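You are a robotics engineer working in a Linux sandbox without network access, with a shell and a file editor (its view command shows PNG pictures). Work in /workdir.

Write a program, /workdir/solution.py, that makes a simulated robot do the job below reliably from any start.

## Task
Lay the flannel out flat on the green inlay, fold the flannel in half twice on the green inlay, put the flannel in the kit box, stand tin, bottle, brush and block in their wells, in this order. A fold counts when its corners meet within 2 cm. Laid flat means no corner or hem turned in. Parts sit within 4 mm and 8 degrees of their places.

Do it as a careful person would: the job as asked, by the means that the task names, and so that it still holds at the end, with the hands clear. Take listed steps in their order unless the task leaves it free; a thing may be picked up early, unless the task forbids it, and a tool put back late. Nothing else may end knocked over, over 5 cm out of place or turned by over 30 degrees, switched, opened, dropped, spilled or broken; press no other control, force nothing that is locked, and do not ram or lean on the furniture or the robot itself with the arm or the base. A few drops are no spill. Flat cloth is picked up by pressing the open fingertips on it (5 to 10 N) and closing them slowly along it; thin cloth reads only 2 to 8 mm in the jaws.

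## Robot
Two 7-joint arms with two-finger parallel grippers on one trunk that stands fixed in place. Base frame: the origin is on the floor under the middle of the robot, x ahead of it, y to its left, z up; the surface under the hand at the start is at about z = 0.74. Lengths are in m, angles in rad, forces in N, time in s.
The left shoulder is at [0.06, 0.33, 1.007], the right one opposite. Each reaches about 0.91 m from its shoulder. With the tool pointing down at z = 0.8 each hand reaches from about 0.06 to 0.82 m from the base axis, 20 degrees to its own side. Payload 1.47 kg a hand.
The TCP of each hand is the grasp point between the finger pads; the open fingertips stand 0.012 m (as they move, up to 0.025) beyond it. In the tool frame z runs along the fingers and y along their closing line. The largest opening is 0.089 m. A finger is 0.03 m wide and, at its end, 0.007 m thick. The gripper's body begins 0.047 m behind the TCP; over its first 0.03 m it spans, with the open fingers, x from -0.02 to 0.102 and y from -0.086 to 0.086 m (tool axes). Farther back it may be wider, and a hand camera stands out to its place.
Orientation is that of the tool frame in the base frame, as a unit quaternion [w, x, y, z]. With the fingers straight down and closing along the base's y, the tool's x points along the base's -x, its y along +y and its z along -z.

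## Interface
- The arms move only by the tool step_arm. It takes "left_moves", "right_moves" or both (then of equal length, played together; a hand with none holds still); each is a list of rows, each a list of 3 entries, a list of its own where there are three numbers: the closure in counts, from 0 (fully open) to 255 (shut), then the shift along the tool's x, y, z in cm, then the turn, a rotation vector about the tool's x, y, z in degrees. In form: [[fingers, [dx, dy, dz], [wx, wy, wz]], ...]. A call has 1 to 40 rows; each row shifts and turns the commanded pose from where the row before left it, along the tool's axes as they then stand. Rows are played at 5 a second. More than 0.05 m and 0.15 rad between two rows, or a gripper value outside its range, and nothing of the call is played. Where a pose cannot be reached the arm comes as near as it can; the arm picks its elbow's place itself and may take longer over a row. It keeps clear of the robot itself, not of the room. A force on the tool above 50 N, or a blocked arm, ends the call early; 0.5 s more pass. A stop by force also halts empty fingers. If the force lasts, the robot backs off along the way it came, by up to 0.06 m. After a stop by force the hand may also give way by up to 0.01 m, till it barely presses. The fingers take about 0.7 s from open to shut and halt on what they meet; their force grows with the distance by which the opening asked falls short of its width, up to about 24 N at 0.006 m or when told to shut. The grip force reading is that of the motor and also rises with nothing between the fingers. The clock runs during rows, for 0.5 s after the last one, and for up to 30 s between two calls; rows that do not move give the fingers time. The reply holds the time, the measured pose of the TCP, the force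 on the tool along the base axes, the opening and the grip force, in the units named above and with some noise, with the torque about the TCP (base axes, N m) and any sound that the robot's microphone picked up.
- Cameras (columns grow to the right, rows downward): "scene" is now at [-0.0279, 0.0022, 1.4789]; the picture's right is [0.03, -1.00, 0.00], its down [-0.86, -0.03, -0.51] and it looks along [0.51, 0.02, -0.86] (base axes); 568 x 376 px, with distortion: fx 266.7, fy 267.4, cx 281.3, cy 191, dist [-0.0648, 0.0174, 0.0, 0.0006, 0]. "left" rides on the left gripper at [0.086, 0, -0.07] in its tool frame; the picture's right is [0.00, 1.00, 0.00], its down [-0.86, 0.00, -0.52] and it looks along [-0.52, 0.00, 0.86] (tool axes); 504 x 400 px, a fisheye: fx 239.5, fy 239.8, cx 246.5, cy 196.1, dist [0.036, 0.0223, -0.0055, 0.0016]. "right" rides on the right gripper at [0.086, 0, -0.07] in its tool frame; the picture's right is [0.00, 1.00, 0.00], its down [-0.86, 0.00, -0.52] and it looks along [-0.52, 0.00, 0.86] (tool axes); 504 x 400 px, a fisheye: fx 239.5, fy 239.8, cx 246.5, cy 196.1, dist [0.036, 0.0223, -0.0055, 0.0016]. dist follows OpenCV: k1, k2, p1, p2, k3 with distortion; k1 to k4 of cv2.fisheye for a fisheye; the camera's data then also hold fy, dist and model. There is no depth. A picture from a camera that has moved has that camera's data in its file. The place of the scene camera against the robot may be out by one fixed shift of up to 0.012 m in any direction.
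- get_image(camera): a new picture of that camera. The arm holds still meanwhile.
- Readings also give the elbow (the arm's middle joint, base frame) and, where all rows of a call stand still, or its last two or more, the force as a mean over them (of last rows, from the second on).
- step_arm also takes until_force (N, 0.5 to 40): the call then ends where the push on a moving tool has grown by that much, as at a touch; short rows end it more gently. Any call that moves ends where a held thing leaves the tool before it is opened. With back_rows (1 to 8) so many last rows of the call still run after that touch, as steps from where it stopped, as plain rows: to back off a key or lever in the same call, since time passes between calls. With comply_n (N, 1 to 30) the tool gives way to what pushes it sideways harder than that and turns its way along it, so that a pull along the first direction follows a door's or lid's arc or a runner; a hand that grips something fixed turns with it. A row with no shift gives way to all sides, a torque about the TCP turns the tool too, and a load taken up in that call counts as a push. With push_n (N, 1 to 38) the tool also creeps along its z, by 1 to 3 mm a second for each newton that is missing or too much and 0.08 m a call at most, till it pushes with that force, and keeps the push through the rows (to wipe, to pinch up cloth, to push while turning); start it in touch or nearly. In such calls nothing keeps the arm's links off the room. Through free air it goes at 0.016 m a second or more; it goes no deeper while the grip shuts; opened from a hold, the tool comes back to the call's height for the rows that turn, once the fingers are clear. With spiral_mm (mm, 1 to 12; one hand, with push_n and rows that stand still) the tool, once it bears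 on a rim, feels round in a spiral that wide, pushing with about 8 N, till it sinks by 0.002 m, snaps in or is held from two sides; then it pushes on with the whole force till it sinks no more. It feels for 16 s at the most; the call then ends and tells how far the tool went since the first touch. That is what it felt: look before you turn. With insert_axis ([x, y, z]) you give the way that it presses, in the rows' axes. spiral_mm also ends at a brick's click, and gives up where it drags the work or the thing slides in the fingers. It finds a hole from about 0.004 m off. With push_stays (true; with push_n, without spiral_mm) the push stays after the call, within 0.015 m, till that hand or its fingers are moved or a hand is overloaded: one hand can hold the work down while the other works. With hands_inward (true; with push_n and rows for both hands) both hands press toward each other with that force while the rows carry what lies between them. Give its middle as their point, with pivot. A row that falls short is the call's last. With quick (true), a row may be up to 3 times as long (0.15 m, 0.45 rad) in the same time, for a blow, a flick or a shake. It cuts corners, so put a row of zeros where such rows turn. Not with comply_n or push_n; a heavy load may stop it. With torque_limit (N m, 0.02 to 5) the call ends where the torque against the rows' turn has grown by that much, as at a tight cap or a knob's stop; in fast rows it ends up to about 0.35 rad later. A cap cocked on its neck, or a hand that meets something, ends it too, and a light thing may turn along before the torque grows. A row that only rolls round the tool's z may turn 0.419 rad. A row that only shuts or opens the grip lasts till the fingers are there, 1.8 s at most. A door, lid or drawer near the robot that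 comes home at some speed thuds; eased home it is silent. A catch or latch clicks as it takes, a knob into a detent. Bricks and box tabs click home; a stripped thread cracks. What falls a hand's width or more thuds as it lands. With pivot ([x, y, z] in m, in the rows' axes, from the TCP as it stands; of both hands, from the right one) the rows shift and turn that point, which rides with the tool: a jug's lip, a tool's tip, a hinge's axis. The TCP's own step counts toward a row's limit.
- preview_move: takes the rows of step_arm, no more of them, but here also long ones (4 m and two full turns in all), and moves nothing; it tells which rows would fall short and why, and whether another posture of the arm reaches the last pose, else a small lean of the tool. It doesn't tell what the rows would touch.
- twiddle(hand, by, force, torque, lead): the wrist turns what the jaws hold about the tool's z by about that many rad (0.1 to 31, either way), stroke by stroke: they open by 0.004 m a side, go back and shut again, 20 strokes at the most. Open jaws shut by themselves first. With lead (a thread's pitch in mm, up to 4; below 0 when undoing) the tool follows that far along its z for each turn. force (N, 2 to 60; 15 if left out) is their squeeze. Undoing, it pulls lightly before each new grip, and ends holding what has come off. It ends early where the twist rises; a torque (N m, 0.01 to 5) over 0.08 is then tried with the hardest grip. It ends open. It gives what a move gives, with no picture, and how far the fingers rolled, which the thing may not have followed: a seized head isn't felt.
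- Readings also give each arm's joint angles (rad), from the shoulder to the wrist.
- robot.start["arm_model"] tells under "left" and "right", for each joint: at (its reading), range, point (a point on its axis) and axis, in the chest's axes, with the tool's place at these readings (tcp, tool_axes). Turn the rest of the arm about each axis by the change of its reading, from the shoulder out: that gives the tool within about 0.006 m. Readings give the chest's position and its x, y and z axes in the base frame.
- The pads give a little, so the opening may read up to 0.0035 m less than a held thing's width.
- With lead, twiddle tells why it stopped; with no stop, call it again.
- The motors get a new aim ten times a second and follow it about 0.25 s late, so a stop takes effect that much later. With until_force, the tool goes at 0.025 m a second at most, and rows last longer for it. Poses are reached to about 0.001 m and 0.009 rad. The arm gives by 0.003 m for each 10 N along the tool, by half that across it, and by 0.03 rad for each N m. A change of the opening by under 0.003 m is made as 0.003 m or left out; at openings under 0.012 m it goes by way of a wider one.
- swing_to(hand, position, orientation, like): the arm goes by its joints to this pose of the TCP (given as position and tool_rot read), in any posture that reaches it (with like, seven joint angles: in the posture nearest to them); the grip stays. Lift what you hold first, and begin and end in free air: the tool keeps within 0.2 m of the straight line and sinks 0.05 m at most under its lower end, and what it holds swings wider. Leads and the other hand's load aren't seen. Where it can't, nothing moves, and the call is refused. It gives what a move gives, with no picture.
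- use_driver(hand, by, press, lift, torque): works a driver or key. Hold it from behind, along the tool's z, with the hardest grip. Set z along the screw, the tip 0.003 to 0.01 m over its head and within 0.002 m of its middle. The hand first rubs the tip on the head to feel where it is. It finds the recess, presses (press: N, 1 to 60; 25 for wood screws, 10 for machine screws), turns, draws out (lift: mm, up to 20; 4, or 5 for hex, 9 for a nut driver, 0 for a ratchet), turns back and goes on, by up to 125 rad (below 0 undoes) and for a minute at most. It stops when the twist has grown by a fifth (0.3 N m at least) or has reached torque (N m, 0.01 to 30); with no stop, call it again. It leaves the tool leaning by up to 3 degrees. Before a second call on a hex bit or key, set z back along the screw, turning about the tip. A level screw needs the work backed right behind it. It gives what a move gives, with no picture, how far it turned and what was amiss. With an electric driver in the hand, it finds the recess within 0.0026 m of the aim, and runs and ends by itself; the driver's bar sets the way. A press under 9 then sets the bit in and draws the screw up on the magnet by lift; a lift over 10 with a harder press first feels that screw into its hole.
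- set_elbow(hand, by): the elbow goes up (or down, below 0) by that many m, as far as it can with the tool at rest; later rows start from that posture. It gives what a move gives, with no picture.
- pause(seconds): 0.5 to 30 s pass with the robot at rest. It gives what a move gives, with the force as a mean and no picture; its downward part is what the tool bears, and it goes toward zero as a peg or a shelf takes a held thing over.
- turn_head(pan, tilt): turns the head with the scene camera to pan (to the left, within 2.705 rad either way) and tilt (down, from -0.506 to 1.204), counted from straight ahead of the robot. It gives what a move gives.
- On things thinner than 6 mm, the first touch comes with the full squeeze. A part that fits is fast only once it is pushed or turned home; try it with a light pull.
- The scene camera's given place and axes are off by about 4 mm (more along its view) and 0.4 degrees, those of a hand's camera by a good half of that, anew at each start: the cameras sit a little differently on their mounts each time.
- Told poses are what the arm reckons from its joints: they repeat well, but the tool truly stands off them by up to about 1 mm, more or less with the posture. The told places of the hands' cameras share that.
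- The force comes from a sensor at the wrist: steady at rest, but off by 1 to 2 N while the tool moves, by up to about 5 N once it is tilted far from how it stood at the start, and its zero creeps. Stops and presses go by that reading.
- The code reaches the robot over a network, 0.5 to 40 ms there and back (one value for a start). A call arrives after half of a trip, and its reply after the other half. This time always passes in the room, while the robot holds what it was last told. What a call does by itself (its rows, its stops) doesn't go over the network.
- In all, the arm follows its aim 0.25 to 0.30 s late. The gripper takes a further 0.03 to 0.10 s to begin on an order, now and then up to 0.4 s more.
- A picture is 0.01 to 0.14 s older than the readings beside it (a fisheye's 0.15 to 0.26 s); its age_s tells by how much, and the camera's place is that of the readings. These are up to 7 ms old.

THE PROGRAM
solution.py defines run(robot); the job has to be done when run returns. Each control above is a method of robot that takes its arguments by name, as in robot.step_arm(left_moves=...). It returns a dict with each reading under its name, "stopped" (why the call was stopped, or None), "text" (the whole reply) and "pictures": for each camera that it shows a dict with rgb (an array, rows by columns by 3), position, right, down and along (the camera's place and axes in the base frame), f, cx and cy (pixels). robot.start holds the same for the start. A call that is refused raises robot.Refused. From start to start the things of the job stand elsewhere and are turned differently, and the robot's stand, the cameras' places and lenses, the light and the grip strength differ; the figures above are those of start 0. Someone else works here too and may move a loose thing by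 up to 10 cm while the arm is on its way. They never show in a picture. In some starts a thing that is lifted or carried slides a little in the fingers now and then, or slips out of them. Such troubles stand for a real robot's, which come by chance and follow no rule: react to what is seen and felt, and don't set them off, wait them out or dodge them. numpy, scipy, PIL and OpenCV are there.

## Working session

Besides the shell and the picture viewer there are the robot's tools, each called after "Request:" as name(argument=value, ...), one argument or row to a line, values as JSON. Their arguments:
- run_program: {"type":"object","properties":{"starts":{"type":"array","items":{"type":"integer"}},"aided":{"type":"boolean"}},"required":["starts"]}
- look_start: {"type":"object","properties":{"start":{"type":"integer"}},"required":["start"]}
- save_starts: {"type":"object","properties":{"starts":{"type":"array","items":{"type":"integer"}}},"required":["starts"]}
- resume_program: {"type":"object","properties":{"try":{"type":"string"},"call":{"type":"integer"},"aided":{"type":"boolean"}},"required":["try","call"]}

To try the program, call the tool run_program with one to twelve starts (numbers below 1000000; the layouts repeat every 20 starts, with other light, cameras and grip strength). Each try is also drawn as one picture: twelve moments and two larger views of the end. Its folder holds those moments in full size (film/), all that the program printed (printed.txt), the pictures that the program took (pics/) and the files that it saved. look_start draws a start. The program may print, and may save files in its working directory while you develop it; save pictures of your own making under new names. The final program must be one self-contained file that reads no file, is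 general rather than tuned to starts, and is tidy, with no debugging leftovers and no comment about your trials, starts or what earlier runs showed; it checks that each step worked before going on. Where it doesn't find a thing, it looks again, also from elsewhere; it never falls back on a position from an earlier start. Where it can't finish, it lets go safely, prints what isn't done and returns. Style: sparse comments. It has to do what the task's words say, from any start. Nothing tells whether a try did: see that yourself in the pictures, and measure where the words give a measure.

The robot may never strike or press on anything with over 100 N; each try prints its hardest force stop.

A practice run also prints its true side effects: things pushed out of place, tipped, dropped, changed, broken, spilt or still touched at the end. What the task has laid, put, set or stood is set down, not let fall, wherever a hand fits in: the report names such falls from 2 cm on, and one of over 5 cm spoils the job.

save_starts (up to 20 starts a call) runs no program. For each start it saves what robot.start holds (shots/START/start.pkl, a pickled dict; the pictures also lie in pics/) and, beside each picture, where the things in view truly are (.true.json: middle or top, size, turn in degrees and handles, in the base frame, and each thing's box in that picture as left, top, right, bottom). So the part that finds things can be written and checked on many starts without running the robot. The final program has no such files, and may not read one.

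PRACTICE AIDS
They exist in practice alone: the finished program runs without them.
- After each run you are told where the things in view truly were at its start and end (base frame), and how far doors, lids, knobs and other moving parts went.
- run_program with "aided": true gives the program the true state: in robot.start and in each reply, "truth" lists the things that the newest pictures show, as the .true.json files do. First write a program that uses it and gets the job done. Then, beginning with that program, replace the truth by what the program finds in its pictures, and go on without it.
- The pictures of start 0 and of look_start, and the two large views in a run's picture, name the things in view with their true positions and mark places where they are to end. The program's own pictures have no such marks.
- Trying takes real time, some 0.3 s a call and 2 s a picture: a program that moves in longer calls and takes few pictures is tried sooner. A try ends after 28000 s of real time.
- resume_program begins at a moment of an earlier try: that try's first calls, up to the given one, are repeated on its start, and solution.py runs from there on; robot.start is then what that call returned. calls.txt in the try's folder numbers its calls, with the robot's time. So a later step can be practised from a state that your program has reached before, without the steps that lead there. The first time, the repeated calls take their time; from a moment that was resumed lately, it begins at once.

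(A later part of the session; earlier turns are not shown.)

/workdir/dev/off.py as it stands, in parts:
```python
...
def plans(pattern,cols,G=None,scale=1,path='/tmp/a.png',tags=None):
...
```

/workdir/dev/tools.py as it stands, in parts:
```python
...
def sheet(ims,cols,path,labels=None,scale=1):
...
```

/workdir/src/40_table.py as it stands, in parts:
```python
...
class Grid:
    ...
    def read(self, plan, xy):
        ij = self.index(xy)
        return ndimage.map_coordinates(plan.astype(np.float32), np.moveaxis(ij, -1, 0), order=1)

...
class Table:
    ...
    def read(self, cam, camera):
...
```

View /tmp/a.png

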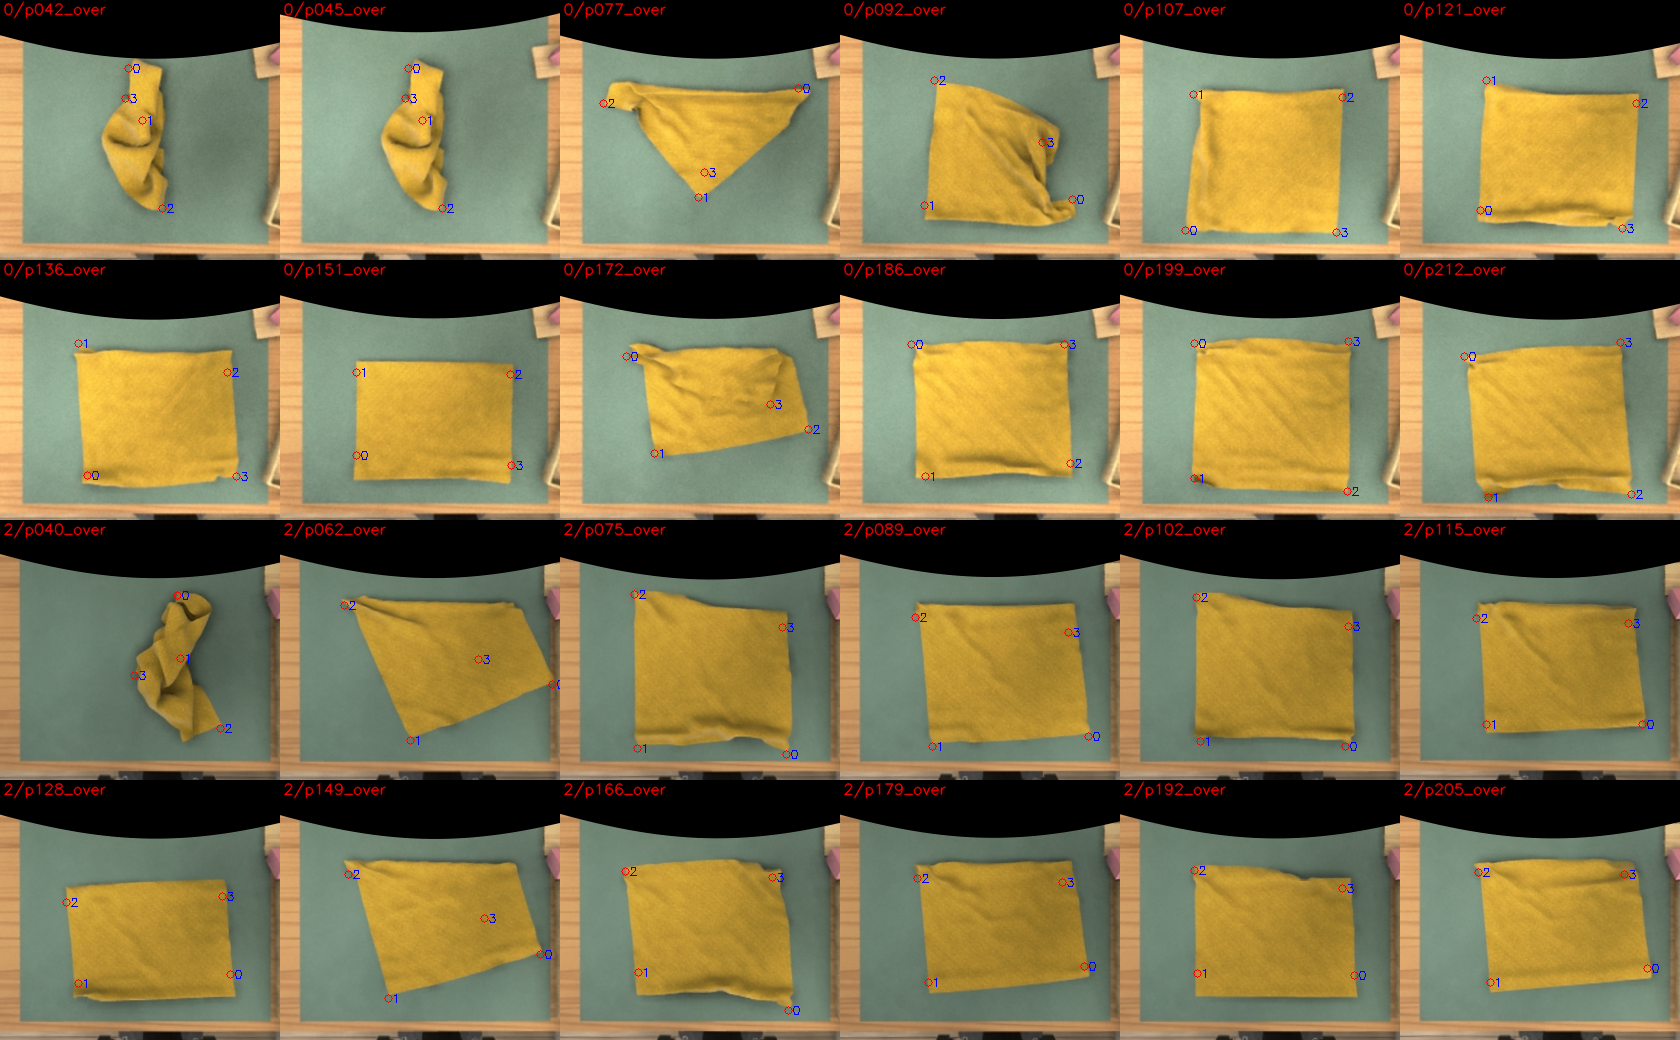

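```bash
cd /workdir && for n in 0 1 2 3 4 5 6 7 8 9; do echo "== $n" $(grep -E "^(VIEW|DRAW|SPREAD|GOFAIL|GONE|MOVED|ABANDON|SQUARE_UP|FLATTEN|FOLD|FOLDED|INTO_BOX|INBOX|FETCH|CRASH|END)" runs/022_start$n/log.txt | sed -E 's/^VIEW ([0-9]+) .*open ([0-9.]+) .*/\2/; s/^SPREAD.*, (-?1)\)/s\1/; s/^SPREAD None/s-/; s/^DRAW [0-9]+ True/D/; s/0\.([0-9]+)/\1/' | tr '\n' ' '); done; grep -E "^#" runs/022_start2/log.txt | sed -n 60,90p | cut -c1-190
```

```text
== 0 26 D D 51 s-1 64 s1 85 s-1 83 s1 84 s-1 73 D 62 s-1 82 s1 93 s-1 9 s1 92 s-1 85 D 87 s1 82 s1 82 s-1 76 s-1 73 s-1 61 D 68 s- D 51 s- D D 36 D 69 s1 62 s- D D END 473 4258
== 1 26 D 55 s-1 ABANDON 81 54 s-1 ABANDON 100 53 s-1 ABANDON 119 52 s- D GOFAIL 138 [0031, 0.0027] GOFAIL 139 [0031, 0.0027] ABANDON 140 42 s-1 87 s-1 82 s1 GOFAIL 185 [0024, 0.0326] ABANDON 187 6 s-1 79 s1 82 GONE left [559, 0.003] DRAW 218 False ABANDON 218 82 s-1 77 s-1 73 s1 79 s-1 GOFAIL 268 [0099, 0.0024] GOFAIL 269 [0099, 0.0017] ABANDON 270 69 s-1 GOFAIL 281 [0095, 0.002] ABANDON 283 55 D 53 s-1 28 D 5 s- D GONE left [388, 0.106] DRAW 357 False ABANDON 357 3 D GOFAIL 376 [0289, 0.0411] DRAW 376 False ABANDON 379 33 D D GONE right [329, 0.158] ABANDON 406 33 D D 42 s- D END 462 4049
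== 2 28 D 74 s-1 86 s1 84 s-1 83 s1 78 s-1 73 D 74 s-1 81 s1 77 s-1 79 s1 78 s-1 81 D D 32 D 61 s-1 83 s-1 77 s- D 47 s- D 4 s- D 38 D D 45 s- D D 72 s-1 84 s-1 75 s1 END 467 4225
== 3 28 D D 54 s-1 89 s1 88 s-1 79 s1 81 s-1 79 D 58 s-1 83 s1 79 s-1 81 s-1 76 s-1 68 D 61 s1 69 s- D 43 s- D D 53 s-1 85 s1 8 s-1 75 s1 78 s-1 77 D 66 s- D 61 s- D D END 477 4219
== 4 27 D D 63 s-1 93 s1 89 s-1 86 s1 81 s-1 86 D 6 s-1 83 s1 89 s-1 91 s1 91 s-1 88 D 77 s-1 88 s1 87 s-1 82 s-1 74 s-1 7 D 5 s- D 47 s- D D 44 s- D 43 s- D 39 s- D END 469 4241
== 5 3 D D 47 s-1 45 s-1 GOFAIL 97 [0076, 0.0024] ABANDON 99 44 s- D 42 s- D D 31 D 31 GONE left [644, 0.18] DRAW 185 False ABANDON 185 31 GONE left [645, 0.179] DRAW 193 False ABANDON 193 31 D 32 D 38 s- D 36 D 32 D 33 D 83 s1 76 s1 7 s1 59 s- D D 49 s- D 42 s- D D 36 D D 3 D 27 D 37 D END 558 5477
== 6 29 D 59 s- D 42 s- D 34 D D 38 s- D D 36 D D 3 D 77 s- D D 33 D 43 s- D D 34 D D 35 D D 37 D 39 s- D 35 D D 29 D D 34 D 31 D D 26 D 74 s- D 62 s1 58 s- D 38 s- D 33 D END 662 7125
== 7 25 D 72 s-1 87 s1 82 s-1 81 s1 84 s-1 8 D 46 s- D 46 s-1 71 s1 9 s-1 81 s1 87 s-1 83 D 51 s-1 51 s-1 44 s- D D 51 s- D 49 s- D 48 s- D 47 s-1 45 s-1 GOFAIL 418 [0023, 0.0023] ABANDON 420 29 D 39 s- D END 467 4275
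== 8 3 D 46 s- D 37 D 34 D 48 s- D 39 s-1 59 s-1 75 s-1 66 s- D 32 D GONE left [349, 0.2] DRAW 230 False ABANDON 230 3 D 3 D 32 D 47 s-1 71 s-1 81 s-1 81 s- D 8 s- D 77 s-1 78 s1 77 s1 69 s-1 67 s-1 69 D END 481 4516
== 9 29 D D 31 GONE left [588, 0.382] DRAW 80 False ABANDON 80 31 GONE left [587, 0.382] DRAW 88 False ABANDON 88 31 GONE left [588, 0.383] DRAW 96 False ABANDON 96 31 D 78 s-1 85 s-1 78 s- D D 4 s- D D 39 s- D D 62 s-1 ABANDON 271 6 s-1 78 s1 88 s-1 8 s1 51 D 65 s-1 82 s1 73 s-1 75 s1 74 s-1 77 D D GOFAIL 450 [002, 0.002] ABANDON 452 57 s-1 79 s-1 END 482 4212
# 60 step_arm  t=106.6 (3)   r [0.4202, -0.261, 0.9891] F[-0.1, 0.4, -0.7] w0.0411/0.1
# 61 step_arm  t=108.8 (3)   l [0.3876, 0.0287, 1.0759] F[0.0, -0.2, -0.3] w0.0411/0.1
# 62 get_image left t=None (1)  
# 63 step_arm  t=112.0 (3)   l [0.3631, 0.0755, 0.8588] F[0.4, -0.1, -0.1] w0.0411/0.2 r [0.464, -0.1819, 0.8588] F[-0.1, -0.2, -0.2] w0.0411/0.1
# 64 get_image left t=None (1)  
# 65 get_image right t=None (1)  
# 66 step_arm  t=113.7 (2)   l [0.3629, 0.0745, 0.7693] F[0.1, -0.1, -0.1] w0.0411/0.0 r [0.4634, -0.1826, 0.7686] F[0.2, -0.1, 0.4] w0.0411/0.0
# 67 step_arm  t=117.3 (15)   l [0.3639, 0.0733, 0.766] F[-1.5, -0.6, 8.0] w0.002/22.6 r [0.4646, -0.1822, 0.7665] F[-0.5, 0.3, 5.7] w0.0088/23.4
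# 68 step_arm  t=118.6 (6)   l [0.3607, 0.0759, 0.7994] F[0.2, -0.1, -0.3] w0.002/22.5 r [0.4619, -0.183, 0.8011] F[0.3, -0.2, -0.5] w0.0088/22.7
# 69 step_arm  t=122.7 (18)   l [0.6531, 0.1689, 1.1151] F[-0.1, -0.3, -0.5] w0.002/22.9 r [0.6506, -0.1101, 1.1159] F[-0.2, 0.1, -0.2] w0.0092/23.2
# 70 step_arm  t=126.8 (19)   l [0.3462, 0.168, 0.7728] F[0.0, -0.2, -0.4] w0.002/22.7 r [0.346, -0.1068, 0.7727] F[0.4, -0.4, -0.5] w0.0092/23.2
# 71 step_arm  t=128.7 (7)   l [0.3284, 0.1677, 0.7654] F[0.2, 1.4, 5.7] w0.0384/0.5 r [0.3284, -0.1072, 0.7656] F[1.5, -0.2, 4.7] w0.0388/0.2
# 72 step_arm  t=130.0 (3)   l [0.3273, 0.168, 0.8627] F[0.2, 0.1, -0.2] w0.0381/0.0 r [0.3267, -0.1068, 0.8628] F[0.2, 0.2, -0.2] w0.0388/0.2
# 73 step_arm  t=132.8 (3)   r [0.4216, -0.2609, 0.9911] F[0.0, 0.0, -0.1] w0.0388/0.0
# 74 step_arm  t=135.2 (2)   l [0.389, 0.0287, 1.0754] F[-0.1, -0.2, -0.4] w0.0411/0.0
# 75 get_image left t=None (1)  
# 76 step_arm  t=137.9 (3)   l [0.59, 0.1779, 0.8604] F[0.1, -0.3, -0.3] w0.0411/0.0 r [0.548, -0.0944, 0.8587] F[-0.3, -0.8, 0.0] w0.0388/0.0
# 77 get_image left t=None (2)  
# 78 get_image right t=None (1)  
# 79 step_arm  t=139.8 (2)   l [0.5889, 0.177, 0.7689] F[0.3, 0.0, 0.2] w0.0411/0.0 r [0.5517, -0.0924, 0.7697] F[0.1, 0.1, -0.4] w0.0388/0.1
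# 80 step_arm  t=147.3 (27)   l [0.5903, 0.1764, 0.7663] F[0.0, -0.2, 7.4] w0.0031/2.4 r [0.5542, -0.091, 0.7668] F[1.4, -0.3, 8.3] w0.002/23.1
# 81 step_arm  t=148.7 (6)   l [0.5874, 0.1774, 0.7987] F[0.1, -0.1, -0.3] w0.002/22.8 r [0.5481, -0.0935, 0.798] F[0.2, -0.3, -0.2] w0.002/22.8
# 82 step_arm  t=152.8 (17)   l [0.2661, 0.1666, 1.1161] F[0.2, -0.2, -0.3] w0.002/22.7 r [0.2671, -0.1065, 1.1167] F[0.4, -0.3, -0.4] w0.002/22.7
# 83 step_arm  t=153.6 (3)   l [0.2651, 0.1705, 1.1146] F[0.1, -0.3, -0.6] w0.002/23.0 r [0.2655, -0.112, 1.1152] F[0.5, 0.2, 0.0] w0.002/23.2
# 84 step_arm  t=158.5 (21)   l [0.5746, 0.1694, 0.7723] F[0.1, -0.1, 0.7] w0.002/23.1 r [0.5751, -0.1074, 0.7733] F[-0.1, 0.0, 1.3] w0.002/22.9
# 85 step_arm  t=160.4 (7)   l [0.5935, 0.1693, 0.7659] F[-1.0, 0.0, 5.0] w0.0388/1.2 r [0.595, -0.1074, 0.7662] F[-0.3, 0.5, 3.8] w0.0388/0.8
# 86 step_arm  t=162.4 (3)   l [0.5934, 0.1697, 0.863] F[0.2, 0.1, 0.0] w0.0384/0.0 r [0.5942, -0.1078, 0.8638] F[0.0, -0.2, -0.3] w0.0384/0.1
# 87 step_arm  t=165.2 (2)   r [0.4208, -0.261, 0.9902] F[0.4, 0.0, -0.5] w0.0415/0.0
# 88 step_arm  t=167.5 (2)   l [0.3877, 0.0289, 1.076] F[0.1, -0.3, -0.3] w0.0411/0.0
# 89 get_image left t=None (2)  
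# 90 step_arm  t=170.6 (3)   l [0.3476, 0.1416, 0.8588] F[0.1, -0.3, 0.1] w0.0411/0.1 r [0.3669, -0.1399, 0.8585] F[0.0, 0.1, -0.3] w0.0415/0.1
```

```bash
cd /workdir && python3 -c "
exec(open('dev/off.py').read())
ims,lb=plans('runs/022_start[134567]',6,tags=['over'])
sheet(ims,6,'/tmp/a.png',lb,0.9)
"
```

```text
(no output)
```

View /tmp/a.png

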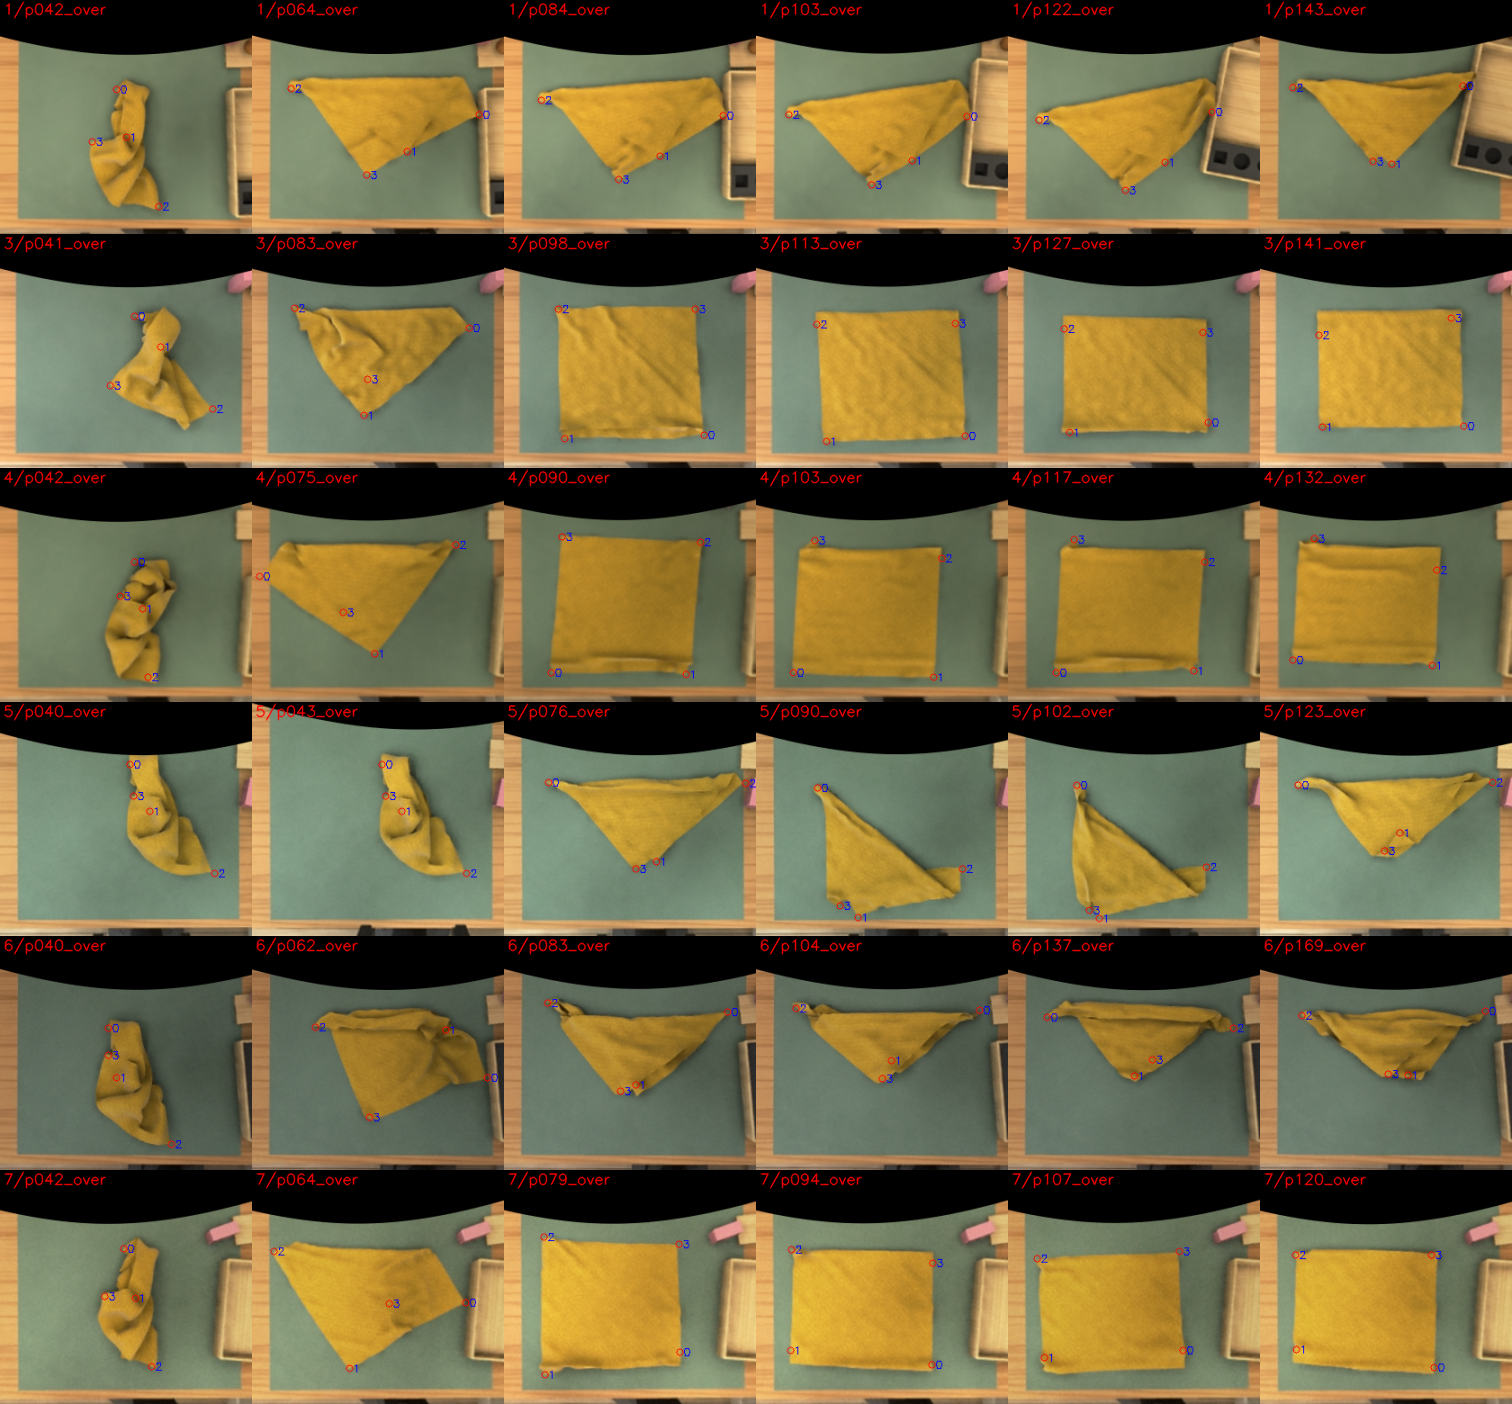

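```bash
cd /workdir && cat src/00_head.py src/30_rig.py
```

```text
import itertools

import cv2
import numpy as np
from scipy import ndimage, optimize
from scipy.spatial.transform import Rotation

HANDS = ('left', 'right')
SIDES = {'left': 1, 'right': -1}
EYE = np.array([0.086, 0.0, -0.07])
UP = np.array([0.0, 0.0, 1.0])


class Trouble(Exception):
    """A step could not be done."""


class Unreachable(Trouble):
    """An arm can't take a pose."""


def unit(v):
    v = np.asarray(v, float)
    return v / (np.linalg.norm(v) + 1e-12)


def norm(v):
    return float(np.linalg.norm(v))


def wrap(deg, period=360.0):
    return (deg + period / 2) % period - period / 2


def bearing(v):
    return float(np.degrees(np.arctan2(v[1], v[0])))


def toward(deg):
    return np.array([np.cos(np.radians(deg)), np.sin(np.radians(deg))])


def across(v):
    return np.array([-v[1], v[0]], float)


def at(xy, z):
    return np.array([xy[0], xy[1], z], float)


def ramp(x, zero, one):
    return np.clip((x - zero) / (one - zero), 0.0, 1.0)


def turn(rotvec):
    return cv2.Rodrigues(np.asarray(rotvec, float))[0]


def turn_of(R):
    return Rotation.from_matrix(R).as_rotvec()


def spin(deg):
    return turn(UP * np.radians(deg))


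def aim(heading, lean=(0.0, 0.0)):
    """Tool axes with the camera side toward a heading and the fingers leaning off the plumb line (degrees)."""
    tilt = turn(np.radians([lean[1], -lean[0], 0.0]))
    return tilt @ spin(heading) @ np.diag([1.0, -1.0, -1.0])


def aim_of(R):
    z = R[:, 2]
    lean = unit(z[:2]) * np.degrees(np.arctan2(norm(z[:2]), -z[2]))
    return bearing(turn(np.radians([-lean[1], lean[0], 0.0])) @ R[:, 0]), lean


OPENINGS = [0.0, 0.0056, 0.0121, 0.0187, 0.0328, 0.0468, 0.068, 0.0887]
COUNTS = [255, 240, 220, 200, 160, 120, 60, 0]


# Balls that wrap a gripper and its camera: x, y, z in the tool's axes, and radius.
HAND_BALLS = np.array([
    [0, 0.01, 0.005, 0.02], [0, -0.01, 0.005, 0.02], [0, 0.03, -0.055, 0.027], [0, -0.03, -0.055, 0.027],
    [0, 0.018, -0.1, 0.037], [0, -0.018, -0.1, 0.037], [0, 0, -0.16, 0.048], [0, 0, -0.205, 0.045],
    [0, 0, -0.255, 0.047], [-0.04, 0, -0.1, 0.026], [0.097, 0, -0.085, 0.023], [0.06, 0, -0.11, 0.016]])


def fingertip(opening):
    """How far the fingertips stand beyond the TCP."""
    return float(np.interp(opening, [0.03, 0.045, 0.06, 0.075, 0.0887], [0.025, 0.0235, 0.021, 0.0172, 0.012]))


def finger_balls(opening):
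    """Small balls that wrap the two fingers, as in HAND_BALLS."""
    heights = np.linspace(fingertip(opening) - 0.0035, -0.03, 7)
    radii = 0.0035 + 0.14 * (heights[0] - heights)
    return np.array([(x * (0.015 - r), y * (opening / 2 + r), z, r)
                     for z, r in zip(heights, radii) for x in (-1, 0, 1) for y in (-1, 1)])


def counts(width):
    return int(round(np.interp(width, OPENINGS, COUNTS)))


class Rig:
    """The two arms and the cameras, commanded in the base frame."""

    def __init__(self, robot):
        self.robot = robot
        self.now = robot.start
        chest = np.array(self.now['chest position'], float)
        self.chain = {h: Chain(self.now['arm_model'][h], chest, self.now['chest axes']) for h in HANDS}
        self.wall, self.ceiling = -np.inf, np.inf
        self.opening = {h: self.width(h) if self.width(h) > 0.009 else 0.0 for h in HANDS}

    def call(self, name, **args):
        reply = getattr(self.robot, name)(**args)
        if 'left_position' in reply:
            self.now = reply
        return reply

    def look(self, camera):
        return Cam(self.call('get_image', camera=camera)['pictures'][camera])

    def place(self, hand):
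        return np.array(self.now[hand + '_position'], float)

    def axes(self, hand):
        w, x, y, z = self.now[hand + '_tool_rot']
        return Rotation.from_quat([x, y, z, w]).as_matrix()

    def joints(self, hand):
        return np.array(self.now[hand + '_joint angles'], float)

    def width(self, hand):
        return float(self.now[hand + '_gripper_width'])

    def force(self, hand):
        return np.array(self.now.get(hand + '_mean force', self.now[hand + '_force']), float)

    def azimuth(self, hand, p):
        return bearing(p[:2] - self.chain[hand].point[0][:2])

    def elbow_turn(self, hand, p, R):
        """The third joint's angle: the right arm reaches left partly by it, to keep its elbow off the wall."""
        return 0.5 * np.radians(max(self.azimuth(hand, p - 0.15 * R[:, 2]), 0.0)) if hand == 'right' else 0.0

    def posture(self, hand, p, R):
        """Joint angles for a pose with the elbow up; None if out of reach."""
        chain = self.chain[hand]
        side = chain.axis[0][2]
        az = self.azimuth(hand, p - 0.15 * R[:, 2])
        roll, third = np.radians(wrap(aim_of(R)[0] - az)), self.elbow_turn(hand, p, R)
        q = chain.solve(p, R, [side * np.radians(az) - third, 0.2, third, 1.9, 0, 1.0, -side * roll], lean=third)
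        if q is None:
            return None
        q[[4, 6]] = wrap(q[[4, 6]], 2 * np.pi)
        return q if chain.allows(q) else None

    def comfortable(self, hand, p, R, bend=0.75):
        q = self.posture(hand, p, R)
        return q is not None and bend < q[3] < 2.97 and self.off_wall(hand, q) > 0.008

    def off_wall(self, hand, q):
        points, radii = self.balls(hand, q, 0.0887)
        return np.min(points[:, 1] - radii) - self.wall

    def reach(self, hand, place, heading, lean=(0.0, 0.0), along=None):
        """The pose place(axes) with no more added lean (outward, or only along a line) than the arm needs."""
        out = toward(self.azimuth(hand, place(aim(heading, lean))))
        if along is not None:
            out = along * np.sign(along @ out)
        for more in sorted(range(-30, 46, 3), key=abs):
            R = aim(heading, lean + more * out)
            if self.comfortable(hand, place(R), R, 0.96):
                return place(R), R
        raise Unreachable

    def swing(self, hand, p, R):
        """Go to a pose by the joints, higher up if the hand would dip toward the table on the way."""
        p0, R0 = self.place(hand), self.axes(hand)
        for lift in (0.0, 0.05, 0.1):
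            q0 = self.chain[hand].solve(p0 + lift * UP, R0, self.joints(hand))
            q1 = self.posture(hand, p + lift * UP, R)
            if q0 is None or q1 is None:
                return
            path = [self.balls(hand, q, 0.0887) for q in np.linspace(q0, q1, 16)]
            sides, lows = np.array([np.min(points[:, 1:] - radii[:, None], 0) for points, radii in path]).T
            if sides.min() < min(sides[0] - 0.004, self.wall):
                return
            if lows.min() > min(lows[0] - lift, lows[-1] - lift, self.ceiling) - 0.005:
                break
        if lift and self.move({hand: [(p0 + lift * UP, None)]}):
            return
        x, y, z, w = Rotation.from_matrix(R).as_quat()
        try:
            reply = self.call('swing_to', hand=hand, position=(p + lift * UP).tolist(),
                              orientation=[w, x, y, z], like=q1.tolist())
        except self.robot.Refused:
            return
        if reply['stopped']:
            raise Unreachable('the %s arm is blocked' % hand)
        if lift:
            self.move({hand: [(p, R)]}, rest=1)

    def balls(self, hand, q, opening):
        tcp, R, points, axes = self.chain[hand].frames(q)
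        local = HAND_BALLS[:, :3].copy()
        local[:4, 1] += np.sign(local[:4, 1]) * opening * np.array([0.45, 0.45, 0.35, 0.35])
        elbow, wrist = points[3], points[5]
        bend = wrist + axes[4] * (axes[4] @ (elbow - wrist))
        fore, yoke = bend - wrist, wrist - 0.055 * axes[5]
        limb = [wrist, yoke, yoke + 0.2 * fore, wrist + 0.45 * fore, wrist + 0.7 * fore, bend, elbow]
        return np.vstack([tcp + local @ R.T, limb]), np.r_[HAND_BALLS[:, 3], 0.05, 0.047, 0.042, 0.058, 0.058, 0.07, 0.11]

    def room(self, q, opening):
        """The least gap between the two arms, or from an arm to the wall."""
        (a, ra), (b, rb) = (self.balls(h, q[h], opening[h]) for h in HANDS)
        between = np.min(np.linalg.norm(a[:, None] - b, axis=-1) - ra[:, None] - rb)
        return min(between, np.min(b[:, 1] - rb) - self.wall + 0.004)

    def rehearse(self, poses, q=None, clearance=None):
        """Follow poses in thought as the arm would; gives the least gap (-1 if it can't) and the last joints."""
        q = dict(q or {h: self.joints(h) for h in HANDS})
        opening, gap = dict(self.opening), np.inf
        for stage in zip(*poses.values()):
            for hand, (p, R, width) in zip(poses, stage):
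                q[hand], opening[hand] = self.chain[hand].solve(p, R, q[hand], rounds=10), width
                if q[hand] is None or not self.chain[hand].allows(q[hand]):
                    return -1.0, None
                if clearance:
                    gap = min(gap, clearance(hand, q[hand], width))
            gap = min(gap, self.room(q, opening))
            if gap < -0.01:
                return gap, None
        return gap, q

    def route(self, ways, step=0.045, rate=0.12, start=None):
        """Rows' poses through each hand's waypoints (place, axes[, opening]); None keeps the value."""
        state = dict(start or {h: (self.place(h), self.axes(h), self.opening[h]) for h in ways})
        poses = {h: [] for h in ways}
        for stage in zip(*ways.values()):
            legs, rows = {}, 1
            for hand, point in zip(ways, stage):
                p0, R0, w0 = state[hand]
                p1, R1, w1 = [old if new is None else new for new, old in zip((*point, None), state[hand])]
                (h0, l0), (h1, l1) = aim_of(R0), aim_of(R1)
                a0, a1 = self.azimuth(hand, p0), self.azimuth(hand, p1)
                twist = wrap(h1 - h0)
                if max(norm(l0), norm(l1)) < 40 and abs(twist) > 12:
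                    twist = a1 + wrap(h1 - a1) - a0 - wrap(h0 - a0)  # never through the wrist's end stop
                swept = np.radians(np.hypot(twist, norm(l1 - l0)))
                rows = max(rows, int(np.ceil(norm(p1 - p0) / step)), int(np.ceil(swept / rate)))
                legs[hand] = (p0, p1 - p0, h0, twist, l0, l1 - l0, w0, w1 - w0)
                state[hand] = (np.asarray(p1, float), R1, w1)
            for hand, (p0, dp, h0, dh, l0, dl, w0, dw) in legs.items():
                poses[hand] += [(p0 + u * dp, aim(h0 + u * dh, l0 + u * dl), w0 + u * dw)
                                for u in np.arange(1, rows + 1) / rows]
        return poses

    def play(self, poses, **options):
        rows = {}
        for hand, path in poses.items():
            p, R = self.place(hand), self.axes(hand)
            rows[hand] = []
            for q, S, width in path:
                rows[hand].append([counts(width), np.round(R.T @ (q - p) * 100, 4).tolist(),
                                   np.round(np.degrees(turn_of(R.T @ S)), 4).tolist()])
                p, R = q, S
        for i in range(0, max(map(len, rows.values())), 40):
            reply = self.call('step_arm', **{h + '_moves': r[i:i + 40] for h, r in rows.items()}, **options)
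            for hand, path in poses.items():
                self.opening[hand] = path[min(i + 39, len(path) - 1)][2]
            if reply['stopped']:
                return reply['stopped']
        return None

    def move(self, ways, step=0.045, rate=0.12, rest=0, **options):
        poses = self.route(ways, step, rate)
        return self.play({h: path + path[-1:] * rest for h, path in poses.items()}, **options)

    def fly(self, ways, drift=0.7):
        """Free moves of empty hands: along the waypoints if the arms can, else by the joints to the last one."""
        poses = self.route(ways, 0.09, 0.26)
        gap, q = self.rehearse(poses)
        if gap > 0.004 and all(abs(q[h][2] - self.elbow_turn(h, *poses[h][-1][:2])) < drift for h in ways):
            if self.play({h: path + path[-1:] * 2 for h, path in poses.items()}, quick=True):
                return False
        if not self.arrived(poses):
            try:
                for hand in list(ways) * len(ways):
                    if not self.arrived({hand: poses[hand]}):
                        self.swing(hand, *poses[hand][-1][:2])
            except Unreachable:
                return False
            widths = {h: path[-1][2] for h, path in poses.items() if counts(path[-1][2]) != counts(self.opening[h])}
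            if widths and self.arrived(poses):
                self.grip(widths)
        return self.arrived(poses)

    def arrived(self, poses, slack=0.012):
        return all(norm(self.place(h) - path[-1][0]) < slack and norm(turn_of(self.axes(h).T @ path[-1][1])) < 0.06
                   for h, path in poses.items())

    def grip(self, widths, rows=1, rest=0, **options):
        moves = {}
        for hand, width in widths.items():
            way = list(np.linspace(self.opening[hand], width, rows + 1)[1:]) + [width] * rest
            moves[hand + '_moves'] = [[counts(w), [0, 0, 0], [0, 0, 0]] for w in way]
            self.opening[hand] = width
        return self.call('step_arm', **moves, **options)['stopped']
```

```bash
cd /workdir && cat src/40_table.py src/72_scene.py
```

```text
WALL_MARGIN = 0.012


class Grid:
    """A plan view of the table: cell (i, j) lies at origin + cell * (i, j)."""

    def __init__(self, low, high, cell):
        self.origin, self.cell = np.array(low[:2], float), cell
        self.shape = tuple(np.ceil((np.array(high[:2]) - self.origin) / cell).astype(int))
        self.xy = self.world(np.stack(np.indices(self.shape), -1))

    def world(self, ij):
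        return self.origin + self.cell * np.asarray(ij, float)

    def index(self, xy):
        return (np.asarray(xy)[..., :2] - self.origin) / self.cell

    def warp(self, cam, image, z, fill=0.0):
        px = cam.project(np.dstack([self.xy, np.full(self.shape, z)])).astype(np.float32)
        return cv2.remap(image.astype(np.float32), px[..., 0], px[..., 1], cv2.INTER_LINEAR,
                         borderMode=cv2.BORDER_CONSTANT, borderValue=(fill,) * 4)

    def read(self, plan, xy):
        ij = self.index(xy)
        return ndimage.map_coordinates(plan.astype(np.float32), np.moveaxis(ij, -1, 0), order=1)

    def outline(self, mask):
        found, _ = cv2.findContours(mask.astype(np.uint8), cv2.RETR_EXTERNAL, cv2.CHAIN_APPROX_NONE)
        return self.world(max(found, key=cv2.contourArea)[:, 0, ::-1])


def disc(radius):
    r = int(np.ceil(radius))
    return (np.hypot(*np.mgrid[-r:r + 1, -r:r + 1]) <= radius + 0.01).astype(np.uint8)


def grow(mask, radius):
    return cv2.dilate(mask.astype(np.uint8), disc(radius)) > 0


def shrink(mask, radius):
    return cv2.erode(mask.astype(np.uint8), disc(radius)) > 0


def largest(mask):
    labels, n = ndimage.label(mask)
    if n == 0:
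        return mask
    return labels == 1 + np.argmax(np.bincount(labels.ravel())[1:])


def tints(cam, balance=(0.0, 0.0), blur=0.7):
    """Per pixel: log red/green and log blue/green less a camera's cast, and the brightness."""
    rgb = cv2.GaussianBlur(cam.rgb.astype(np.float32), (0, 0), blur)
    logs = np.log(rgb + 4)
    return logs[..., 0] - logs[..., 1] - balance[0], logs[..., 2] - logs[..., 1] - balance[1], rgb.max(-1)


def own_gripper(cam, p, R, opening):
    """The pixels of a hand camera that its gripper or the lens' rim may cover."""
    rows, cols = np.indices((cam.h, cam.w))
    hidden = np.uint8((np.hypot(cols - cam.c[0], rows - cam.c[1]) > 1.1 * cam.f[0]) | (rows - cam.c[1] > 138))
    profile = np.array([(0, 0.001), (0.009, 0.001), (0, -0.055), (0.03, -0.045), (0.06, -0.06)])
    profile += (opening / 2 - 0.0007, fingertip(opening))
    for side in (-1, 1):
        finger = np.array([(x, side * y, z) for x in (-0.016, 0.016) for y, z in profile])
        cv2.fillConvexPoly(hidden, cv2.convexHull(np.int32(np.round(cam.project(p + finger @ R.T)))), 1)
    return hidden > 0


class Table:
    """The table top with the green inlay, and each camera's colour cast measured on the inlay."""

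    def __init__(self, rig):
        self.rig = rig
        self.z = 0.74
        rig.ceiling = self.z + 0.1
        self.balance = {}
        self.mount = {}

    def weigh(self, cam, camera):
        red, blue, value = tints(cam, blur=2.0)
        usable = (value > 50) & ~cam.hidden
        if camera in HANDS:
            xy = cam.on_plane(np.moveaxis(np.indices((cam.h, cam.w))[::-1], 0, -1), self.z)[..., :2]
            usable &= np.all((xy > self.low) & (xy < self.high), -1)
        if usable.sum() > 3000:
            green = largest(usable & (red < np.percentile(red[usable], 2) + 0.06))
            self.balance[camera] = (float(np.median(red[green])), float(np.median(blue[green])))

    def read(self, cam, camera):
        cam.mounted(self.mount.get(camera, np.zeros(6)))
        cam.hidden = np.zeros((cam.h, cam.w), bool)
        if camera in HANDS:
            cam.hidden = own_gripper(cam, self.rig.place(camera), self.rig.axes(camera), self.rig.width(camera))
        if camera not in self.balance:
            self.weigh(cam, camera)
        cam.cast = self.balance.get(camera, self.balance['scene'])
        cam.red, cam.blue, cam.value = tints(cam, cam.cast)
        wood = np.hypot(cam.red - 0.45, cam.blue + 0.29) < 0.06
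        green = (np.hypot(cam.red, cam.blue) < 0.06) & ~cam.hidden
        cam.level = cam.value / np.median(np.r_[cam.value[wood], 1.25 * cam.value[green], 160.0])
        return cam

    def look(self, camera):
        return self.read(self.rig.look(camera), camera)

    def on_inlay(self, xy, margin=0.0):
        return bool(np.all(xy[:2] > self.low + margin) and np.all(xy[:2] < self.high - margin))

    def vantage(self, hand, xy, height, heading, lean=13.0):
        """The pose that puts a hand's camera at a height over a place."""
        eye = at(xy + 0.1 * height * toward(heading), self.z + height)
        return self.rig.reach(hand, lambda R: eye - R @ EYE, heading, lean * toward(heading))

    def parking(self, hand):
        side = SIDES[hand]
        p = at((max(self.mid[0] - 0.1, 0.4), self.mid[1] + side * 0.31), self.z + 0.25)
        return self.rig.reach(hand, lambda R: p, side * 30.0)

    def park(self, *hands):
        return self.rig.fly({h: [(*self.parking(h), 0.04)] for h in hands or HANDS})

    def view(self, hand, xy, height, heading, lean=13.0, opening=0.0887):
        """A picture of a place from a hand's camera, or None if the hand can't get there."""
        try:
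            pose = self.vantage(hand, xy, height, heading, lean)
        except Unreachable:
            return None
        return self.look(hand) if self.rig.fly({hand: [(*pose, opening)]}) else None

    def survey(self, cam):
        """Find the inlay and the table's right end, where the wall stands, in a scene picture."""
        grid = Grid((0.1, -1.0), (1.2, 0.8), 0.004)
        green = grid.warp(cam, (np.abs(cam.red) < 0.09) & (np.abs(cam.blue) < 0.1) & (cam.value > 40), self.z) > 0.5
        green = largest(grow(shrink(green, 2), 2))
        if green.sum() * grid.cell ** 2 < 0.08:
            return False
        points = grid.xy[green]
        low, high = points.min(0), points.max(0)
        if np.any(high - low < 0.42) or np.any(high - low > 0.56):
            return False
        self.low, self.high, self.mid = low, high, (low + high) / 2
        wood = grid.warp(cam, (cam.red > 0.3) & (cam.blue < -0.14), self.z) > 0.5
        wood = grow(shrink(wood, 2), 2)[np.abs(grid.xy[:, 0, 0] - self.mid[0]) < 0.24]
        self.rig.wall = float(np.percentile(grid.xy[0, wood[wood.any(1)].argmax(1), 1], 20)) + WALL_MARGIN
        self.grid = Grid((self.low[0] - 0.06, self.rig.wall), self.high + (0.12, 0.2), 0.002)
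        return True

    def border(self, cam):
        """Pixels on the inlay's border, and the side that each lies on: near, right, far, left."""
        offsets = np.arange(-0.035, 0.0351, 0.0005)
        rgb = (cam.rgb / 255.0) ** 2.2
        warmth = rgb[..., 0] - rgb[..., 1] * np.exp(2.2 * cam.cast[0])
        pixels, sides = [], []
        for side in range(4):
            axis, out = side % 2, np.eye(3)[side % 2] * (1 if side > 1 else -1)
            run = np.arange(self.low[1 - axis] + 0.03, self.high[1 - axis] - 0.03, 0.006)
            spots = np.full((len(run), 3), self.z)
            spots[:, axis], spots[:, 1 - axis] = (self.high if side > 1 else self.low)[axis], run
            lines = spots[:, None] + offsets[:, None] * out
            red, warm, hidden = cam.sample(cam.red, lines), cam.sample(warmth, lines), cam.sample(cam.hidden, lines, 1.0)
            for line, tint, level, unseen in zip(lines, red, warm, hidden):
                i = int(np.argmax(tint > 0.22))
                if not 14 <= i < len(offsets) - 16 or unseen[i - 14:i + 16].any():
                    continue
                if np.abs(tint[i - 14:i - 8]).max() < 0.1 and tint[i + 8:i + 16].min() > 0.34:
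                    low, high = level[i - 12:i - 8].mean(), level[i + 8:i + 12].mean()
                    share = np.clip((level[i - 8:i + 9] - low) / (high - low), -0.1, 1.1)
                    pixels.append(cam.project(line[i + 8] - out * 0.0005 * (share.sum() - 0.5)))
                    sides.append(side)
        return np.reshape(pixels, (-1, 2)), np.array(sides, int)

    def fit_mounts(self, cams):
        """The hand cameras' mount errors under which the inlay's border is one rectangle in all pictures."""
        seen = [(HANDS.index(hand), cam, *self.border(cam)) for hand, cam in cams]
        seen = [(k, cam, cam.rays(px) @ cam.rot, sides) for k, cam, px, sides in seen if len(sides) > 10]
        scale = np.r_[[0.002] * 3, [0.004] * 3]
        rough = np.r_[self.low - self.mid, self.high - self.mid, 0.0]

        def misfit(v):
            parts = [v[:12], (v[12:] - rough) / 0.02]
            for k, cam, rays, sides in seen:
                cam.mounted(v[6 * k:6 * k + 6] * scale)
                d = rays @ cam.rot.T
                distance = (self.z - cam.pos[2]) / d[:, 2]
                xy = ((cam.pos + d * distance[:, None])[:, :2] - self.mid) @ turn(UP * v[16])[:2, :2]
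                off = xy[np.arange(len(sides)), sides % 2] - v[12:16][sides]
                parts.append(off * -d[:, 2] / (0.002 * distance + 0.0004))
            return np.concatenate(parts)

        best = optimize.least_squares(misfit, np.r_[np.zeros(12), rough], loss='soft_l1').x
        self.mount.update(left=best[:6] * scale, right=best[6:12] * scale)
        self.rig.wall += (best[13] + best[15]) / 2
        self.low, self.high = self.mid + best[12:14], self.mid + best[14:16]
        self.mid = (self.low + self.high) / 2

    def calibrate(self):
        cams = []
        self.park()
        for hand in HANDS:
            middle, corner = self.mid + (-0.05, SIDES[hand] * 0.06), self.mid + (-0.2, SIDES[hand] * 0.19)
            az = self.rig.azimuth(hand, corner)
            views = [(middle, 0.42, 0), (middle, 0.42, -90), *[(corner, 0.23, az + a) for a in (-140, -50, 45, 135)],
                     (middle, 0.42, 90)]
            cams += [(hand, cam) for cam in (self.view(hand, *view) for view in views) if cam]
            self.park(hand)
        self.fit_mounts(cams)


class Scene:
    """What is known of the box and the four things, kept up by the right hand's camera."""

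    LOOKOUTS = [(-0.02, -0.36, 0.42, 0), (0.12, -0.2, 0.32, 30), (0.1, -0.46, 0.32, 0), (-0.12, -0.2, 0.34, 60),
                (0.02, 0.0, 0.34, 30), (-0.1, -0.45, 0.34, 90), (0.05, 0.12, 0.3, 60), (0.2, -0.34, 0.26, 0)]

    def __init__(self, table):
        self.table, self.rig = table, table.rig
        self.box = None
        self.things = {}
        self.stowed = []

    def survey(self, wanted=()):
        """Look over the table, from more and more places until the box and the wanted things show."""
        cams, box, things = [], None, {}
        for dx, dy, height, heading in self.LOOKOUTS:
            cam = self.table.view('right', self.table.mid + (dx, dy), height, heading)
            if cam is None:
                continue
            cams.append(cam)
            box = box or self.spot_box(cam)
            if len(cams) < 3:
                continue
            for kind in KINDS:
                if kind.name not in things and kind.name not in self.stowed:
                    thing = locate(self.table, cams, kind)
                    if thing:
                        things[kind.name] = thing
            if box and all(name in things for name in wanted):
                break
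        if box is None:
            raise Trouble('the kit box is not to be seen')
        self.box, self.things = box, things

    def find_box(self):
        """Check from above that the box stands where it stood, else look for it anew."""
        self.table.park('left')
        cam = self.table.view('right', self.box.mid, 0.3, self.rig.azimuth('right', self.box.mid))
        box = cam and self.spot_box(cam)
        if box and norm(box.mid - self.box.mid) < 0.01:
            self.box = box
        else:
            self.survey()

    def spot_box(self, cam):
        box = Box.search(self.table, cam)
        return box if box and box.refine(cam, self.empty_wells()) else None

    def empty_wells(self):
        return [name for name in Box.WELLS if name not in self.stowed]

    def around(self, xy):
        """Close pictures of a place from three sides."""
        cams = []
        azimuth = self.rig.azimuth('right', xy)
        offsets = [-115, 0, 115]
        if wrap(aim_of(self.rig.axes('right'))[0] - azimuth) > 0:
            offsets.reverse()
        for offset in offsets:
            heading = azimuth + offset
            p = at(xy + 0.025 * toward(heading), self.table.z + 0.125)
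            try:
                pose = self.rig.reach('right', lambda R: p, heading)
            except Unreachable:
                continue
            if self.rig.fly({'right': [(*pose, 0.0887)]}):
                cams.append(self.table.look('right'))
        return cams

    def inspect(self, kind):
        """A thing's pose from close by."""
        for _ in range(4):
            known = self.things.get(kind.name)
            if known:
                thing = locate(self.table, self.around(known.mid[:2]), kind, known.mid)
                if thing:
                    self.things[kind.name] = thing
                    if norm(thing.mid - known.mid) < 0.03:
                        return thing
                    continue
            self.survey([kind.name])
        raise Trouble('the %s is not to be found' % kind.name)

    def study_box(self, *wells):
        """Fit the box from close pictures around some of its wells, and give the pictures."""
        for _ in range(3):
            spot = np.mean([self.box.well(name) for name in wells], 0)
            cams = self.around(spot)
            fits = [Box(self.box.mid, self.box.yaw, self.box.z) for _ in cams]
            fits = [box for box, cam in zip(fits, cams) if box.refine(cam, self.empty_wells())]
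            if len(fits) >= 2 and np.ptp([box.well(wells[-1]) for box in fits], axis=0).max() < 0.005:
                self.box = Box(np.mean([box.mid for box in fits], 0), np.mean([box.yaw for box in fits]), self.box.z)
                return cams
            if fits and not self.empty_wells():
                return cams
            self.survey()
        raise Trouble('the wells are not to be seen')

    def seat(self, kind, yaw=0.0):
        """A thing's pose when it stands in its well."""
        z = self.table.z + Box.FLOOR + kind.length / 2
        return Thing(kind, at(self.box.well(kind.name), z), spin(self.box.yaw + yaw))

    def in_well(self, thing):
        off = thing.mid - self.seat(thing.kind).mid
        return thing.match > 0.45 and norm(off[:2]) < 0.008 and abs(off[2]) < 0.007 and thing.tilt < 9

    def is_seated(self, kind, cams):
        seat = self.seat(kind.sunk(Box.INSERT - Box.FLOOR))
        return self.in_well(seat.fitted([Peep(cam, seat.kind, seat.mid, 0.002) for cam in cams], 10, 0.1))

    def distance(self, points, skip=None):
        """From points to the box and to the things that stand about."""
        things = [thing for name, thing in self.things.items() if name != skip]
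        things += [self.seat(kind) for kind in KINDS if kind.name in self.stowed]
        return np.min([solid.distance(points) for solid in [self.box, *things]], 0)

    def clearance(self, hand, q, opening, skip=None, held=None):
        """The least gap from an arm, and from what it holds, to the things on the table and to the table."""
        p, R = self.rig.chain[hand].frames(q)[:2]
        points, radii = (part[2:] for part in self.rig.balls(hand, q, opening))
        gap = np.min(points[:, 2] - radii) - self.table.z
        fingers = finger_balls(opening)
        fine = np.vstack([fingers, [(0.102, y, -0.047, 0.002) for y in (-0.025, 0.025)]])
        if held:
            skin = held.kind.skin @ held.axes.T + held.mid
            fine = np.vstack([fine, np.c_[skin, np.zeros(len(skin))]])
            gap = min(gap, np.min((p + skin @ R.T)[:, 2]) - self.table.z)
        points, radii = np.vstack([points, p + fine[:, :3] @ R.T]), np.r_[radii, fine[:, 3]]
        return min(gap, np.min(self.distance(points, skip) - radii))
```

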